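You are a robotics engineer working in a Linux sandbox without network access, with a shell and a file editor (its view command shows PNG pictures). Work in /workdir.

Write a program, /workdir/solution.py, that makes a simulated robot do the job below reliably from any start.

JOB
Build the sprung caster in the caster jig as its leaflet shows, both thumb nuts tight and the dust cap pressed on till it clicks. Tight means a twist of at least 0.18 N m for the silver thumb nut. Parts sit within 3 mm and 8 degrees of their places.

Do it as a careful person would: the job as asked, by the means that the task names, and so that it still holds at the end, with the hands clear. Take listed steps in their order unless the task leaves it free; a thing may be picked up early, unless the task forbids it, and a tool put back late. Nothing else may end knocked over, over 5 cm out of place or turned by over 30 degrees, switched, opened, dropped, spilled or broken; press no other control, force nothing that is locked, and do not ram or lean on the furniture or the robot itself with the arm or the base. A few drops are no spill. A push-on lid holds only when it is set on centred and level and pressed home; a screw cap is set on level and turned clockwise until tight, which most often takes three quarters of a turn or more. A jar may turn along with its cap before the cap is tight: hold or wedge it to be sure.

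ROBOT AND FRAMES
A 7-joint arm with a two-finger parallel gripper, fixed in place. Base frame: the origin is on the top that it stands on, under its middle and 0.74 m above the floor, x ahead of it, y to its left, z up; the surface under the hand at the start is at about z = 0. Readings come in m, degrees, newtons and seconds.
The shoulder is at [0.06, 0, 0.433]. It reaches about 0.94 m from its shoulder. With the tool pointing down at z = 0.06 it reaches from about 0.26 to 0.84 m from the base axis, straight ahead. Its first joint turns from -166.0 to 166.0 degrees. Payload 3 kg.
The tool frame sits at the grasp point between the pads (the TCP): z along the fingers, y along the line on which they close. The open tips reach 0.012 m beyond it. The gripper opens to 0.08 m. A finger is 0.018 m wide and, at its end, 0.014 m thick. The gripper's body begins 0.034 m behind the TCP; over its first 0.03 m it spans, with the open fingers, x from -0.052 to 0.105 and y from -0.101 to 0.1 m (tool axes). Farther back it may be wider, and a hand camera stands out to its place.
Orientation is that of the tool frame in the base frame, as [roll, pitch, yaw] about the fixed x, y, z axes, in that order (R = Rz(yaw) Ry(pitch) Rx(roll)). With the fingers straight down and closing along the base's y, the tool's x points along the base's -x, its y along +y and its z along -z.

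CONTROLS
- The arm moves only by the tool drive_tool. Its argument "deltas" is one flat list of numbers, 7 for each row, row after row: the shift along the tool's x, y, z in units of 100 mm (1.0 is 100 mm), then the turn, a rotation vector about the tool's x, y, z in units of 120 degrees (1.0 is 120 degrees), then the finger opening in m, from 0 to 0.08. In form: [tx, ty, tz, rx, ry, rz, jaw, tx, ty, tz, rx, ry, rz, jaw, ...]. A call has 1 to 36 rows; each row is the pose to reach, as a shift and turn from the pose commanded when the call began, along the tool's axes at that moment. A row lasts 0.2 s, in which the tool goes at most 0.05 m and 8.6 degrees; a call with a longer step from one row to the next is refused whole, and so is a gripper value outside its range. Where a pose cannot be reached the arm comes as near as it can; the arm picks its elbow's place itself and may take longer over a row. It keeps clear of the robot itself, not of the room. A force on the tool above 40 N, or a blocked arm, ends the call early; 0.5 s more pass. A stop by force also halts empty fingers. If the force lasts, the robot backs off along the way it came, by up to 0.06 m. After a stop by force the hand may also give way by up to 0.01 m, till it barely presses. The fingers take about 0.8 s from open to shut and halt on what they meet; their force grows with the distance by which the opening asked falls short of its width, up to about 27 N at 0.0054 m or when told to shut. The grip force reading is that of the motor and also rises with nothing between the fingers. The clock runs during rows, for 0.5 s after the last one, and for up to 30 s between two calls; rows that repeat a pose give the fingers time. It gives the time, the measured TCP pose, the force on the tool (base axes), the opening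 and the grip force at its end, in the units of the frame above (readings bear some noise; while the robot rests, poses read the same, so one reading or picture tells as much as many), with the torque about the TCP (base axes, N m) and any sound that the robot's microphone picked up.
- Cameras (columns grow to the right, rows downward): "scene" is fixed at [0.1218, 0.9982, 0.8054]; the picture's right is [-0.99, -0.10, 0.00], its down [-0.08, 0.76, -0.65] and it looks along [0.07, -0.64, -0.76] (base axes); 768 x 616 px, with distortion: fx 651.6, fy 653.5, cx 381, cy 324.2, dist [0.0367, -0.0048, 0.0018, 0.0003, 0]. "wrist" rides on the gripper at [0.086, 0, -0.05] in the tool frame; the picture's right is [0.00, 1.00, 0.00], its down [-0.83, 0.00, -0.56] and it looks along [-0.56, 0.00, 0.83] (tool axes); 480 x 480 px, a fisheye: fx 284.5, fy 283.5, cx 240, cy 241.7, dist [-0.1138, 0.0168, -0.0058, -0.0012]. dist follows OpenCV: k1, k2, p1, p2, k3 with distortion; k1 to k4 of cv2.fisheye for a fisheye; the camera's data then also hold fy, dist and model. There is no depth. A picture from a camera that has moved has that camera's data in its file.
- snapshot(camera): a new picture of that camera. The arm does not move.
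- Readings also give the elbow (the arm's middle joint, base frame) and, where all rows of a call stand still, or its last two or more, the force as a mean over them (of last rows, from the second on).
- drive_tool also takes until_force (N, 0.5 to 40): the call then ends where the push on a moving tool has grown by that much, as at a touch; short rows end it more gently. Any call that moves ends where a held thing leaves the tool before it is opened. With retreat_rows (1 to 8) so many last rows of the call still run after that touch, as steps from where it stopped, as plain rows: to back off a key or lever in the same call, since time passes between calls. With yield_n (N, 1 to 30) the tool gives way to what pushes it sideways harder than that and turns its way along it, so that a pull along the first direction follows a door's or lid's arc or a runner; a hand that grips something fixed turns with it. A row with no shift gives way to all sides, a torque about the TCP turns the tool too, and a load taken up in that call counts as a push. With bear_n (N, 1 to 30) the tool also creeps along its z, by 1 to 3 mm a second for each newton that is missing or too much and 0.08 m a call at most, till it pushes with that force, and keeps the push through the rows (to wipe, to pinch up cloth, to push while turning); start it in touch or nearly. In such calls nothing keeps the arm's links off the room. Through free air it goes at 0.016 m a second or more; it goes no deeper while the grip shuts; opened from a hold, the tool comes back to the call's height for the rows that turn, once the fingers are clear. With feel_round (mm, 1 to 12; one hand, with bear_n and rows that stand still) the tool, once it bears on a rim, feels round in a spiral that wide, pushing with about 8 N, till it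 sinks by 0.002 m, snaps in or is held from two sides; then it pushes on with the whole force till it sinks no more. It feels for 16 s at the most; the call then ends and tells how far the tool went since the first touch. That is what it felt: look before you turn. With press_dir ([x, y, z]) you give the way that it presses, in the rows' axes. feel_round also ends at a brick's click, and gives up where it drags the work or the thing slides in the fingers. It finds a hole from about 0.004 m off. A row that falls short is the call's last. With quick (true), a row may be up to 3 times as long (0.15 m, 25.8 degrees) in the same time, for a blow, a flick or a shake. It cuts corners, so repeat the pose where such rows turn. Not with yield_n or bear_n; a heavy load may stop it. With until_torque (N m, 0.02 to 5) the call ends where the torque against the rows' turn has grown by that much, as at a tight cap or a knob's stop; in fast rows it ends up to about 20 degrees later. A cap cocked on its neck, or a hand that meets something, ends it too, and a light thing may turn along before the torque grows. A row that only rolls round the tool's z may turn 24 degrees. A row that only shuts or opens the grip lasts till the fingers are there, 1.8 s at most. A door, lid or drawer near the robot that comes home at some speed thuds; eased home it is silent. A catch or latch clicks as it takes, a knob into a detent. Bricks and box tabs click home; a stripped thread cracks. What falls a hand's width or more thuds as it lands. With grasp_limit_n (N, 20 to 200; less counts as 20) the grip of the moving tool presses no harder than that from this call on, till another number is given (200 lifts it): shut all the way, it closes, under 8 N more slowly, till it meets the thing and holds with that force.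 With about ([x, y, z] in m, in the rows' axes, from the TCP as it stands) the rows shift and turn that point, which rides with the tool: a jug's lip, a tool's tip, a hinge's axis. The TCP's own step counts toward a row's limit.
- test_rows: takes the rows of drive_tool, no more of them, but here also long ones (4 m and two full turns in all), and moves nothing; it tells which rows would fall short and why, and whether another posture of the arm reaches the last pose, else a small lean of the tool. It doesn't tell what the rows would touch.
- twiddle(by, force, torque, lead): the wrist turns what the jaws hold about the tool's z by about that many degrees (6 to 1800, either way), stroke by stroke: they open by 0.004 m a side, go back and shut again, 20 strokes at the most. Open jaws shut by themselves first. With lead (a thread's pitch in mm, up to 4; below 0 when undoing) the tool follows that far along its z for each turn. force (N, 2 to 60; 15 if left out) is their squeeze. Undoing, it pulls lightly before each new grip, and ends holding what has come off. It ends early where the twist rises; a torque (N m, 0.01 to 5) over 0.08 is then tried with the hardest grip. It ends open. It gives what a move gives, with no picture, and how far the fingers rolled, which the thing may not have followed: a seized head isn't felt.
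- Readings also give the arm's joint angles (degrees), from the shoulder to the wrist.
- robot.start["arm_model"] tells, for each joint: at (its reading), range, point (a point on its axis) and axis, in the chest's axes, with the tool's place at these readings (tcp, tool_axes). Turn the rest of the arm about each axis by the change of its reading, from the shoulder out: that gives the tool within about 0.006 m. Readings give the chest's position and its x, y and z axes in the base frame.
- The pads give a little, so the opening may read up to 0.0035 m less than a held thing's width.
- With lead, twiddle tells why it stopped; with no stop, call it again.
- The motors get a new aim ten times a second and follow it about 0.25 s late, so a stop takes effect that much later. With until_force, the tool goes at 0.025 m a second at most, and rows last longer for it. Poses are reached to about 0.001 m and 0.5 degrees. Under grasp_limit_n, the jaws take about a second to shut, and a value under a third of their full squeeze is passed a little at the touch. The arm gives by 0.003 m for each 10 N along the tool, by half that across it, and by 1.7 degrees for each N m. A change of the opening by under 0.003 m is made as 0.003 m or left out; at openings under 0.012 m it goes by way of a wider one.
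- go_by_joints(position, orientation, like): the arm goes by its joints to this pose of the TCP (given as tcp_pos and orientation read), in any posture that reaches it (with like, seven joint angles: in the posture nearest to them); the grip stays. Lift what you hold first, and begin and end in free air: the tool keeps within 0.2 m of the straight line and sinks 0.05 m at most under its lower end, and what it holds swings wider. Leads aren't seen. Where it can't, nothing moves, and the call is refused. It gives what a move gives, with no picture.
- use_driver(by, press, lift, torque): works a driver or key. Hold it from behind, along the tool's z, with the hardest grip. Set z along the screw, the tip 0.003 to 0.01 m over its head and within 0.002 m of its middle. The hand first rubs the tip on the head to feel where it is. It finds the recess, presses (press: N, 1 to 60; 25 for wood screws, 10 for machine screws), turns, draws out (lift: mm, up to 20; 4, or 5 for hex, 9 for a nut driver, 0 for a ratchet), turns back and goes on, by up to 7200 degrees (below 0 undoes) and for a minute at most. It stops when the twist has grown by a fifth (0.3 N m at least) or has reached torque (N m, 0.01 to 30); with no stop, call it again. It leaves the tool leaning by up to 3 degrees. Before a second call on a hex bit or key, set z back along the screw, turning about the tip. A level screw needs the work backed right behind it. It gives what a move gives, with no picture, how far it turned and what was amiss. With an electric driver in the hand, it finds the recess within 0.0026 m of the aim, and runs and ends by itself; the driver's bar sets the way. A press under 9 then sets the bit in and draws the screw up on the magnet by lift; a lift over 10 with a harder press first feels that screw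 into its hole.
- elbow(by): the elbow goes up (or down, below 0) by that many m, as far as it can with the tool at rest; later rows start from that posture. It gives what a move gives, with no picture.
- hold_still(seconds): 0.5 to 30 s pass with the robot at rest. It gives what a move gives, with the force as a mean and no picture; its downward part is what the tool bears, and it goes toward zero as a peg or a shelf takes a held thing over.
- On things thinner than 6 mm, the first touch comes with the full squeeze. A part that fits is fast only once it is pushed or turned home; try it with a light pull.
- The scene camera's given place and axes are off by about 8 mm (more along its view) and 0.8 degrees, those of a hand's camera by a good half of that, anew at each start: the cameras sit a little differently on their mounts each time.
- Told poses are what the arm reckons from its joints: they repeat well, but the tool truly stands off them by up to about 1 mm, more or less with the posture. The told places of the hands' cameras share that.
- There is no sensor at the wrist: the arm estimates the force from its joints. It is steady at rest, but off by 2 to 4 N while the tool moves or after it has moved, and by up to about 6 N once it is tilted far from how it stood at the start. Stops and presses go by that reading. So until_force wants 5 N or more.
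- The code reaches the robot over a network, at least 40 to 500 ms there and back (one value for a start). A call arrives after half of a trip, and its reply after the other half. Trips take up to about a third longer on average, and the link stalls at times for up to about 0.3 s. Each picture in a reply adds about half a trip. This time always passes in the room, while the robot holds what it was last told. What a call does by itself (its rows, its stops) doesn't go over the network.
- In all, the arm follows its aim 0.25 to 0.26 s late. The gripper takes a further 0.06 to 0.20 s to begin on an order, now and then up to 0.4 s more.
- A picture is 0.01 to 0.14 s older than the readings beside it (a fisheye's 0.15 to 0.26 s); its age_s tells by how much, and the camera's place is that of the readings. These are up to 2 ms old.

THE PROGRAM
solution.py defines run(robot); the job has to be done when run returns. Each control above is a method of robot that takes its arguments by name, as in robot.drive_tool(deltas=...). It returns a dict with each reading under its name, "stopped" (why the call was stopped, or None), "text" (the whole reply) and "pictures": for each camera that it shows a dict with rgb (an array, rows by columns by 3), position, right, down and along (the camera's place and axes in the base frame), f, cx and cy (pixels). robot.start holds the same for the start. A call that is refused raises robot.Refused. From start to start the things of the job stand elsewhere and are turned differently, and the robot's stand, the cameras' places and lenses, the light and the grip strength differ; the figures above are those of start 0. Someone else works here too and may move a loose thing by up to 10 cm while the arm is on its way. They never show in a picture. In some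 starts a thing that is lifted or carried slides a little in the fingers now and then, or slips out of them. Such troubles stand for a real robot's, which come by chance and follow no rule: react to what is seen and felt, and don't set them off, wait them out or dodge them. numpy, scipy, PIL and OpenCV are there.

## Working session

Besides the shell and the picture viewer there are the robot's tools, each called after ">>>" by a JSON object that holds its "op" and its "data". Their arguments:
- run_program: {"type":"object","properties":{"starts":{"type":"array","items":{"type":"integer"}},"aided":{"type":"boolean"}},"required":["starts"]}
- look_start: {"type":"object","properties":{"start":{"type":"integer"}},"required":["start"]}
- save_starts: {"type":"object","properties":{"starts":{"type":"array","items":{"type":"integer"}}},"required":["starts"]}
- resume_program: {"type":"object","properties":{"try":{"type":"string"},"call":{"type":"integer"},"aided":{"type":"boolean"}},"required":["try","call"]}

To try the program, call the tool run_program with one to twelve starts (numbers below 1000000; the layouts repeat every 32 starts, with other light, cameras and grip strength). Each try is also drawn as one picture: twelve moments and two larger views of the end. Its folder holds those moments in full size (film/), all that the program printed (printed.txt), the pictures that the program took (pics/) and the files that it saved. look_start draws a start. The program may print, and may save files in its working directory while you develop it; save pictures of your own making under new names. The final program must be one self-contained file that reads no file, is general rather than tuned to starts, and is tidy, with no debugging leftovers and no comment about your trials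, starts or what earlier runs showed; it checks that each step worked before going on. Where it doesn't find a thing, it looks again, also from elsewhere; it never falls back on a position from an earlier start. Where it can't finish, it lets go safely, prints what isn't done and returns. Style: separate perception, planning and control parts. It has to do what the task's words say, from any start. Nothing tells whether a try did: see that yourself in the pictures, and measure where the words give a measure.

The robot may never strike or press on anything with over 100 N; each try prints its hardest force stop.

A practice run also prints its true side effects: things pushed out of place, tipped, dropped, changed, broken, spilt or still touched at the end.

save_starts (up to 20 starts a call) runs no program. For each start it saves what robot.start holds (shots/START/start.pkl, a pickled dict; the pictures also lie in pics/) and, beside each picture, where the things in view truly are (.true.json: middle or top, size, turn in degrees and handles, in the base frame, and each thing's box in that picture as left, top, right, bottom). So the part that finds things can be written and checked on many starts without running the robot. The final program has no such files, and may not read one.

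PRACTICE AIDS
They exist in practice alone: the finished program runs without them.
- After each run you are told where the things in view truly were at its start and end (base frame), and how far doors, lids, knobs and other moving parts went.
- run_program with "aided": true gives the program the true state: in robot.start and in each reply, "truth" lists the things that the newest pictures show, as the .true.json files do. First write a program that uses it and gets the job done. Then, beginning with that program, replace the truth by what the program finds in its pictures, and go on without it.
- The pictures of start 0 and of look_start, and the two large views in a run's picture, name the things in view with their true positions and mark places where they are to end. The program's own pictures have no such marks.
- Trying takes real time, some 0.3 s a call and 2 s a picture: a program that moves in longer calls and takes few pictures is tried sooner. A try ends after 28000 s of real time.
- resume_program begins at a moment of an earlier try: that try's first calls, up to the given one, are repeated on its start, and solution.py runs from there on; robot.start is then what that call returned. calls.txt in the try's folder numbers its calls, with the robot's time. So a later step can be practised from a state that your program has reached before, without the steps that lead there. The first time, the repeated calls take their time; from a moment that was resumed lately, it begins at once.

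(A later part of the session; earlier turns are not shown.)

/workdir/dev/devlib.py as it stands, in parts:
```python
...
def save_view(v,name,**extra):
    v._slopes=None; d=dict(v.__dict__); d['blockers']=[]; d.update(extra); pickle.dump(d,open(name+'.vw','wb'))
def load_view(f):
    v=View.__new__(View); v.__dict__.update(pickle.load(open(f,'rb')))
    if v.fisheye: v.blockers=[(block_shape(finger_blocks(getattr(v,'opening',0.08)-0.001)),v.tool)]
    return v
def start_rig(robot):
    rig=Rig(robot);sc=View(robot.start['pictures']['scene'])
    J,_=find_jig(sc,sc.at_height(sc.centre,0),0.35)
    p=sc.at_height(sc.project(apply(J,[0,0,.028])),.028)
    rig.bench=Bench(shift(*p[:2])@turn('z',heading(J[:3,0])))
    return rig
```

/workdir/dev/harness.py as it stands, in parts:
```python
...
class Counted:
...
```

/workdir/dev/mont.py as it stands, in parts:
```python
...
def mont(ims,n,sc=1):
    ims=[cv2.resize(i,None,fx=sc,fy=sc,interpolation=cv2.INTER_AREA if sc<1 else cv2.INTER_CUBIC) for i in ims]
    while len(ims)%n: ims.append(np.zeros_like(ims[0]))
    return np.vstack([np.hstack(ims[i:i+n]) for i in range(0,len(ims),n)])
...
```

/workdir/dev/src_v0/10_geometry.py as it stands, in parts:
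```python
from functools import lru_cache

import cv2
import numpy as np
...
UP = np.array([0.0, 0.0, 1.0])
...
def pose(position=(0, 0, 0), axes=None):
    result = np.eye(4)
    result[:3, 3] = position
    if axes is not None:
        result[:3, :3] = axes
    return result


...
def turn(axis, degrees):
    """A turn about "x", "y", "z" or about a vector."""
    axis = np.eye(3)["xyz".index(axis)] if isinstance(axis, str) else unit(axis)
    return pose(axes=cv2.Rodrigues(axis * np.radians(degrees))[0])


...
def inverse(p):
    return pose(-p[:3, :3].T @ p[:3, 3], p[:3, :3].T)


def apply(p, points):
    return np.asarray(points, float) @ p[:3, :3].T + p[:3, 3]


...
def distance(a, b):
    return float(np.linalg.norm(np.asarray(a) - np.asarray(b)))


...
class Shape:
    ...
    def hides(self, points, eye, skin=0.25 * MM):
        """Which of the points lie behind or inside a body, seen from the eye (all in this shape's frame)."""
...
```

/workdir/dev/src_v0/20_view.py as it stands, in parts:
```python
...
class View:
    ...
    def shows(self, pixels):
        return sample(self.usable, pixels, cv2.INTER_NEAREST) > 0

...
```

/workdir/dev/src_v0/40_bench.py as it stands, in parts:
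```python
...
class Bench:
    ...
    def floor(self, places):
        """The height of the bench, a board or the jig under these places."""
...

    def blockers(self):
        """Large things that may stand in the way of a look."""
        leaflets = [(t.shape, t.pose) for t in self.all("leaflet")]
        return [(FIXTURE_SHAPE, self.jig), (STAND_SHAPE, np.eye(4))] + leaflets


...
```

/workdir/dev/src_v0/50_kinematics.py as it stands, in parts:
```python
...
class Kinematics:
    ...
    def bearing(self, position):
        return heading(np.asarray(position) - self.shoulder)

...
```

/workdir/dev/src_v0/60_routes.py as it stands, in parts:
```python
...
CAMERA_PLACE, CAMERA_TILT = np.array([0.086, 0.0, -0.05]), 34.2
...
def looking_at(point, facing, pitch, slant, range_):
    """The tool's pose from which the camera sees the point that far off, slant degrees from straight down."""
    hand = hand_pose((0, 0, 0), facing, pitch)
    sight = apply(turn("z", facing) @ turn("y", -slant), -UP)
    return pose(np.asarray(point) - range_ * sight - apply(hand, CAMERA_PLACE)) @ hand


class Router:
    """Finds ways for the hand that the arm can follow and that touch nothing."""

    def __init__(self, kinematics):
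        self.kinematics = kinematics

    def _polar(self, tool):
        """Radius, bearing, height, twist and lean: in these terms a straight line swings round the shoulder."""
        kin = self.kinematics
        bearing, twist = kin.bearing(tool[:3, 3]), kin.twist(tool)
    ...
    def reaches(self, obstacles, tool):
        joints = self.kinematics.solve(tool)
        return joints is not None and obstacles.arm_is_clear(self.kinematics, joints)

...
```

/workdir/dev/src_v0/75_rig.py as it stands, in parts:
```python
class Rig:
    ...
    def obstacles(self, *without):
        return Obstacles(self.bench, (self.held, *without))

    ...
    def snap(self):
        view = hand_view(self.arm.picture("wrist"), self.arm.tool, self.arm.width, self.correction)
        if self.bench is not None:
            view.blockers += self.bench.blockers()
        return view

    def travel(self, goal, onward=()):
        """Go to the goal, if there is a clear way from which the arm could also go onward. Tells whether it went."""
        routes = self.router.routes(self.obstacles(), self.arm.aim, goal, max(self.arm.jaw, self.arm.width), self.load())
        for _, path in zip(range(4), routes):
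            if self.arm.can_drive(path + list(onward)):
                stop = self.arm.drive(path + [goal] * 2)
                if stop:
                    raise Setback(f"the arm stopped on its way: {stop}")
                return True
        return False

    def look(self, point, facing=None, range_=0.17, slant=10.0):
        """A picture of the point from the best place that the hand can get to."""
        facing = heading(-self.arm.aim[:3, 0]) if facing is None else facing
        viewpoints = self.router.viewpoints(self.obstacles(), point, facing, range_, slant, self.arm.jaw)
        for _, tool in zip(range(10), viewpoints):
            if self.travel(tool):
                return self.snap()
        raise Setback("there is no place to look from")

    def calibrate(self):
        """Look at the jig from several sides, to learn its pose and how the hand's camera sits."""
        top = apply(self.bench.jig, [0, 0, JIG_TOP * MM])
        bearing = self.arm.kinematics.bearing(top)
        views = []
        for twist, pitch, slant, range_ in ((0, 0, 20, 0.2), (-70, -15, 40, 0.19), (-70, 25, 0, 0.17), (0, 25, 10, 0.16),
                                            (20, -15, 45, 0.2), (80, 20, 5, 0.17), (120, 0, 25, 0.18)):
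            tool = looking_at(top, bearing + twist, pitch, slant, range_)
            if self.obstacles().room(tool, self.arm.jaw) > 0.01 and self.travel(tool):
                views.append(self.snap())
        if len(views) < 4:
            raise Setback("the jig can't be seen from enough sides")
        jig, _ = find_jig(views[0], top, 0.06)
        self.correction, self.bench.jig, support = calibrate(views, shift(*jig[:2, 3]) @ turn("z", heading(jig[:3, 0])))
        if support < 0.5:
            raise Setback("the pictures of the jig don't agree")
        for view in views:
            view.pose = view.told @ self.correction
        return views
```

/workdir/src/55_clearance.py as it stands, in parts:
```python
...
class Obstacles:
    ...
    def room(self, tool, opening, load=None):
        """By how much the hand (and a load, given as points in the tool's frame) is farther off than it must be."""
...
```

>>> {"op": "run_program", "data": {"starts": [100,101], "aided": true}}

```text
start 100: the program ran to its end; ended at 49 s after 41 calls; force stops 0; side effects: none; picture: runs/024_start100/film.png
truly, at the start (base frame, m): studded fork leg middle [0.728, 0.387, 0.032], turned 180.0 degrees; plain fork leg middle [0.315, -0.015, 0.021], turned -132.0 degrees; gold axle spacer middle [0.629, 0.354, 0.022], turned -135.0 degrees; blue-sealed bearing middle [0.679, 0.304, 0.022], turned -135.0 degrees; gold axle spacer middle [0.59, 0.315, 0.022], turned -135.0 degrees; blue-sealed bearing middle [0.64, 0.265, 0.022], turned -135.0 degrees; black crush tube middle [0.472, 0.31, 0.023], turned -135.0 degrees; yellow urethane wheel middle [0.492, 0.071, 0.015], turned 101.0 degrees; green bumper middle [0.259, 0.055, 0.02], turned 164.0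 degrees; fork crown middle [0.368, -0.059, 0.03], turned 69.0 degrees; stem barrel middle [0.458, -0.071, 0.026], turned -145.0 degrees; silver thumb nut middle [0.415, 0.278, 0.008], turned 155.0 degrees; silver thumb nut middle [0.435, 0.029, 0.008], turned 113.0 degrees; black dust cap middle [0.418, -0.115, 0.026], turned 54.0 degrees
truly, at the end (base frame, m): studded fork leg middle [0.728, 0.387, 0.032], turned 180.0 degrees; plain fork leg middle [0.315, -0.015, 0.021], turned -132.0 degrees; gold axle spacer middle [0.629, 0.354, 0.022], turned -135.0 degrees; blue-sealed bearing middle [0.679, 0.304, 0.022], turned -135.0 degrees; gold axle spacer middle [0.59, 0.315, 0.022], turned -135.0 degrees; blue-sealed bearing middle [0.64, 0.265, 0.022], turned -135.0 degrees; black crush tube middle [0.472, 0.31, 0.023], turned -135.0 degrees; yellow urethane wheel middle [0.492, 0.071, 0.015], turned 101.0 degrees; green bumper middle [0.259, 0.055, 0.02], turned 164.0 degrees; fork crown middle [0.368, -0.059, 0.03], turned 69.0 degrees; stem barrel middle [0.458, -0.071, 0.026], turned -145.0 degrees; silver thumb nut middle [0.415, 0.278, 0.008], turned 155.0 degrees; silver thumb nut middle [0.435, 0.029, 0.008], turned 113.0 degrees; black dust cap middle [0.418, -0.115, 0.026], turned 54.0 degrees; narrow caster kitting board middle [0.366, -0.061, 0.012], turned -132.0 degrees; caster leaflet middle [0.623, -0.169, 0.133], turned -137.0 degrees
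cal 7 [-2.5  -6.1   0.91] [-0.1  -0.14 -0.22] [402.28 153.11  -0.25] [  -0.     -0.   -135.12]
clock 48.3

start 101: the program ran to its end; ended at 46 s after 36 calls; force stops 0; side effects: none; picture: runs/024_start101/film.png
truly, at the start (base frame, m): studded fork leg middle [0.303, 0.151, 0.032], turned 17.0 degrees; plain fork leg middle [0.709, -0.472, 0.021], turned -32.0 degrees; gold axle spacer middle [0.328, 0.087, 0.022], turned -58.0 degrees; blue-sealed bearing middle [0.387, 0.124, 0.022], turned -58.0 degrees; gold axle spacer middle [0.357, 0.04, 0.022], turned -58.0 degrees; blue-sealed bearing middle [0.416, 0.078, 0.022], turned -58.0 degrees; black crush tube middle [0.336, -0.076, 0.023], turned -58.0 degrees; yellow urethane wheel middle [0.715, -0.058, 0.015], turned -27.0 degrees; green bumper middle [0.474, -0.116, 0.02], turned -169.0 degrees; fork crown middle [0.744, -0.412, 0.03], turned 169.0 degrees; stem barrel middle [0.741, -0.322, 0.026], turned -47.0 degrees; silver thumb nut middle [0.595, -0.095, 0.008], turned 144.0 degrees; silver thumb nut middle [0.663, -0.221, 0.008], turned -44.0 degrees; black dust cap middle [0.791, -0.353, 0.026], turned 154.0 degrees; narrow caster kitting board middle [0.746, -0.414, 0.012], turned -32.0 degrees
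truly, at the end (base frame, m): studded fork leg middle [0.303, 0.151, 0.032], turned 17.0 degrees; plain fork leg middle [0.709, -0.472, 0.021], turned -32.0 degrees; gold axle spacer middle [0.328, 0.087, 0.022], turned -58.0 degrees; blue-sealed bearing middle [0.387, 0.124, 0.022], turned -58.0 degrees; gold axle spacer middle [0.357, 0.04, 0.022], turned -58.0 degrees; blue-sealed bearing middle [0.416, 0.078, 0.022], turned -58.0 degrees; black crush tube middle [0.336, -0.076, 0.023], turned -58.0 degrees; yellow urethane wheel middle [0.715, -0.058, 0.015], turned -27.0 degrees; green bumper middle [0.474, -0.116, 0.02], turned -169.0 degrees; fork crown middle [0.744, -0.412, 0.03], turned 169.0 degrees; stem barrel middle [0.741, -0.322, 0.026], turned -47.0 degrees; silver thumb nut middle [0.663, -0.221, 0.008], turned -44.0 degrees; black dust cap middle [0.791, -0.353, 0.026], turned 154.0 degrees; narrow caster kitting board middle [0.746, -0.414, 0.012], turned -32.0 degrees
cal 7 [  0.48   3.68 -11.43] [-0.24 -0.56  0.13] [ 553.29 -163.51   -0.18] [  0.     0.   -45.26]
clock 45.4
```

```bash
cd /workdir/dev; python3 - <<'E'
from devlib import *
ims=[]
for r in ('024_start100','024_start101'):
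    for k in range(5):
        try: v=load_view(f'/workdir/runs/{r}/sv{k}.vw')
        except Exception as e: print(r,k,e); continue
        im=v.rgb[:,:,::-1].copy(); im[v.usable==0]//=2; ims.append(im)
cv2.imwrite('v.png',mont(ims,4,0.85))
E
cat /workdir/runs/024_start101/printed.txt
```

```text
cal 7 [  0.48   3.68 -11.43] [-0.24 -0.56  0.13] [ 553.29 -163.51   -0.18] [  0.     0.   -45.26]
clock 45.4
```

View /workdir/dev/v.png

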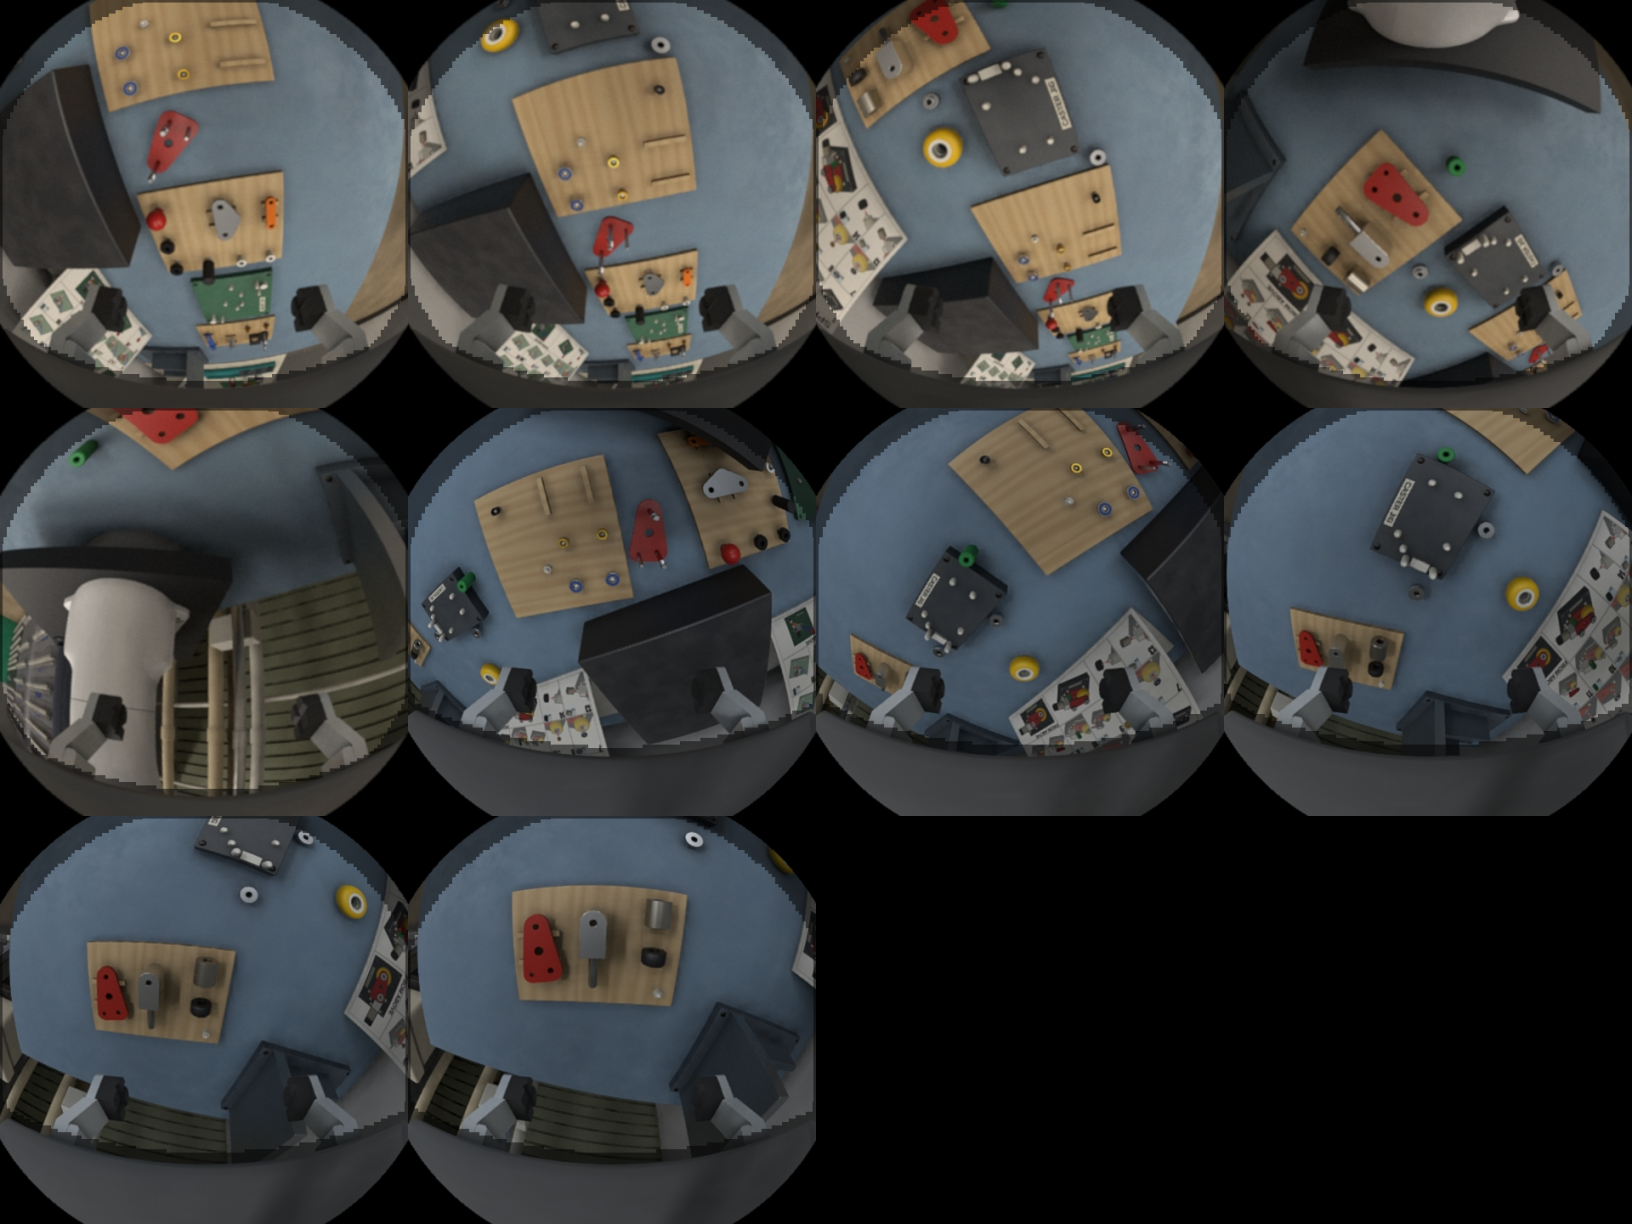

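```bash
cd /workdir; python3 - <<'E'
p='/workdir/src/60_routes.py'; s=open(p).read()
s=s.replace('''class Router:
''','''def in_sight(bench, tool, points, farthest):
    """Which of the points the hand's camera would show well: from above, not too far off and with nothing in front."""
    camera = tool @ pose(CAMERA_PLACE) @ turn("y", -CAMERA_TILT)
    sight = apply(inverse(camera), points)
    length = np.linalg.norm(sight, axis=1)
    seen = (sight[:, 2] > 0.72 * length) & (sight[:, 0] > -0.22 * length) & (length < farthest)
    seen &= camera[2, 3] - points[:, 2] > 0.75 * length
    for shape, where in bench.blockers():
        seen[seen] = ~shape.hides(apply(inverse(where), points[seen]), apply(inverse(where), camera[:3, 3]))
    return seen


class Router:
''')
s+='''
    def lookouts(self, obstacles, start, points, range_, opening):
        """Tool poses from which many of the points show, the most rewarding first, each with those that it shows."""
        aims = points[np.unique(np.round(points[:, :2] / (0.25 * range_)), axis=0, return_index=True)[1]]
        options = []
        for aim in aims:
            for twist, pitch, slant in ((0, 10, 10), (0, -10, 30), (70, 10, 10), (-70, 10, 10), (110, 0, 25), (-100, 0, 25)):
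                tool = looking_at(aim, self.kinematics.bearing(aim) + twist, pitch, slant, range_)
                seen = in_sight(obstacles.bench, tool, points, 1.3 * range_)
                effort = 1 + distance(start[:3, 3], tool[:3, 3]) + abs(twist - self.kinematics.twist(start)) / 400
                options.append((seen.sum() / effort, tool, seen))
        for gain, tool, seen in sorted(options, key=lambda option: -option[0]):
            if gain > 0 and obstacles.room(tool, opening) > 0.02 and self.reaches(obstacles, tool):
                yield tool, seen
'''
open(p,'w').write(s)
p='/workdir/src/75_rig.py'; s=open(p).read()
s=s.replace('''    def calibrate(self):''','''    def sweep(self, points, range_):
        """Pictures, one after the other, that between them show nearly all of these points."""
        enough = 0.01 * len(points)
        while len(points) > enough:
            lookouts = self.router.lookouts(self.obstacles(), self.arm.aim, points, range_, self.arm.jaw)
            seen = next((seen for tool, seen in islice(lookouts, 10) if seen.sum() > enough / 2 and self.travel(tool)), None)
            if seen is None:
                return
            points = points[~seen]
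            yield self.snap()

    def calibrate(self):''')
s=s.replace("for _, path in zip(range(4), routes):","for path in islice(routes, 4):").replace("for _, tool in zip(range(10), viewpoints):","for tool in islice(viewpoints, 10):")
open(p,'w').write(s)
p='/workdir/src/10_geometry.py'; s=open(p).read()
s=s.replace("from functools import lru_cache\n","from functools import lru_cache\nfrom itertools import islice\n")
open(p,'w').write(s)
p='/workdir/src/40_bench.py'; s=open(p).read()
s=s.replace('''    def blockers(self):''','''    def spots(self, area, spacing=0.025):
        """Points on the floor all over an area of the jig's frame (x0, x1, y0, y1), but for those under furniture."""
        x0, x1, y0, y1 = area
        grid = np.stack(np.meshgrid(np.arange(x0, x1, spacing), np.arange(max(y0, BENCH_FRONT), y1, spacing), [0]), -1)
        points = apply(self.jig, grid.reshape(-1, 3))
        points[:, 2] = self.floor(points) + 0.005
        for shape, where in self.blockers():
            local = apply(inverse(where), points)
            points = points[~shape.hides(local, local.mean(0) + 100 * UP, -0.005)]
        return points

    def blockers(self):''')
open(p,'w').write(s)
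E
cat > solution.py <<'E'
import sys; sys.path.insert(0,'/workdir/dev')
from harness import *
def run(robot):
    R=Counted(robot); t0=time.time()
    rig=start_rig(R)
    truths=[]
    def keep(v,name):
        save_view(v,name); truths.extend(getattr(R,'last_truth',[]))
    V=rig.calibrate()
    for k,v in enumerate(V): keep(v,f'cal{k}')
    k=0
    for v in rig.sweep(rig.bench.spots((-.46,.46,-.25,.28)),0.33):
        keep(v,f'sv{k}'); k+=1
    pickle.dump((rig.correction,rig.bench.jig,truths,robot.start),open('cal.pkl','wb'))
    print('cal',len(V),'sv',k,'clock',rig.arm.reading['clock'],'real',time.time()-t0,time.process_time())
E
```

```text
(no output)
```

>>> {"op": "run_program", "data": {"starts": [100,101], "aided": true}}

```text
start 100: the program ran to its end; ended at 53 s after 42 calls; force stops 0; side effects: none; picture: runs/025_start100/film.png
truly, at the start (base frame, m): studded fork leg middle [0.728, 0.387, 0.032], turned 180.0 degrees; plain fork leg middle [0.315, -0.015, 0.021], turned -132.0 degrees; gold axle spacer middle [0.629, 0.354, 0.022], turned -135.0 degrees; blue-sealed bearing middle [0.679, 0.304, 0.022], turned -135.0 degrees; gold axle spacer middle [0.59, 0.315, 0.022], turned -135.0 degrees; blue-sealed bearing middle [0.64, 0.265, 0.022], turned -135.0 degrees; black crush tube middle [0.472, 0.31, 0.023], turned -135.0 degrees; yellow urethane wheel middle [0.492, 0.071, 0.015], turned 101.0 degrees; green bumper middle [0.259, 0.055, 0.02], turned 164.0 degrees; fork crown middle [0.368, -0.059, 0.03], turned 69.0 degrees; stem barrel middle [0.458, -0.071, 0.026], turned -145.0 degrees; silver thumb nut middle [0.415, 0.278, 0.008], turned 155.0 degrees; silver thumb nut middle [0.435, 0.029, 0.008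], turned 113.0 degrees; black dust cap middle [0.418, -0.115, 0.026], turned 54.0 degrees
truly, at the end (base frame, m): studded fork leg middle [0.728, 0.387, 0.032], turned 180.0 degrees; plain fork leg middle [0.315, -0.015, 0.021], turned -132.0 degrees; gold axle spacer middle [0.629, 0.354, 0.022], turned -135.0 degrees; blue-sealed bearing middle [0.679, 0.304, 0.022], turned -135.0 degrees; gold axle spacer middle [0.59, 0.315, 0.022], turned -135.0 degrees; blue-sealed bearing middle [0.64, 0.265, 0.022], turned -135.0 degrees; black crush tube middle [0.472, 0.31, 0.023], turned -135.0 degrees; yellow urethane wheel middle [0.492, 0.071, 0.015], turned 101.0 degrees; green bumper middle [0.259, 0.055, 0.02], turned 164.0 degrees; fork crown middle [0.368, -0.059, 0.03], turned 69.0 degrees; stem barrel middle [0.458, -0.071, 0.026], turned -145.0 degrees; silver thumb nut middle [0.415, 0.278, 0.008], turned 155.0 degrees; silver thumb nut middle [0.435, 0.029, 0.008], turned 113.0 degrees; black dust cap middle [0.418, -0.115, 0.026], turned 54.0 degrees; narrow caster kitting board middle [0.366, -0.061, 0.012], turned -132.0 degrees; caster leaflet middle [0.623, -0.169, 0.133], turned -137.0 degrees
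cal 7 sv 7 clock 52.3 real 70.92485070228577 5.057976749

start 101: the program ran to its end; ended at 62 s after 42 calls; force stops 0; side effects: none; picture: runs/025_start101/film.png
truly, at the start (base frame, m): studded fork leg middle [0.303, 0.151, 0.032], turned 17.0 degrees; plain fork leg middle [0.709, -0.472, 0.021], turned -32.0 degrees; gold axle spacer middle [0.328, 0.087, 0.022], turned -58.0 degrees; blue-sealed bearing middle [0.387, 0.124, 0.022], turned -58.0 degrees; gold axle spacer middle [0.357, 0.04, 0.022], turned -58.0 degrees; blue-sealed bearing middle [0.416, 0.078, 0.022], turned -58.0 degrees; black crush tube middle [0.336, -0.076, 0.023], turned -58.0 degrees; yellow urethane wheel middle [0.715, -0.058, 0.015], turned -27.0 degrees; green bumper middle [0.474, -0.116, 0.02], turned -169.0 degrees; fork crown middle [0.744, -0.412, 0.03], turned 169.0 degrees; stem barrel middle [0.741, -0.322, 0.026], turned -47.0 degrees; silver thumb nut middle [0.595, -0.095, 0.008], turned 144.0 degrees; silver thumb nut middle [0.663, -0.221, 0.008], turned -44.0 degrees; black dust cap middle [0.791, -0.353, 0.026], turned 154.0 degrees; narrow caster kitting board middle [0.746, -0.414, 0.012], turned -32.0 degrees
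truly, at the end (base frame, m): studded fork leg middle [0.303, 0.151, 0.032], turned 17.0 degrees; plain fork leg middle [0.709, -0.472, 0.021], turned -32.0 degrees; blue-sealed bearing middle [0.387, 0.124, 0.022], turned -58.0 degrees; blue-sealed bearing middle [0.416, 0.078, 0.022], turned -58.0 degrees; yellow urethane wheel middle [0.715, -0.058, 0.015], turned -27.0 degrees; fork crown middle [0.744, -0.412, 0.03], turned 169.0 degrees; stem barrel middle [0.741, -0.322, 0.026], turned -47.0 degrees; silver thumb nut middle [0.595, -0.095, 0.008], turned 144.0 degrees; silver thumb nut middle [0.663, -0.221, 0.008], turned -44.0 degrees; black dust cap middle [0.791, -0.353, 0.026], turned 154.0 degrees; narrow caster kitting board middle [0.746, -0.414, 0.012], turned -32.0 degrees
cal 7 sv 7 clock 61.4 real 78.53271627426147 6.143072611
```

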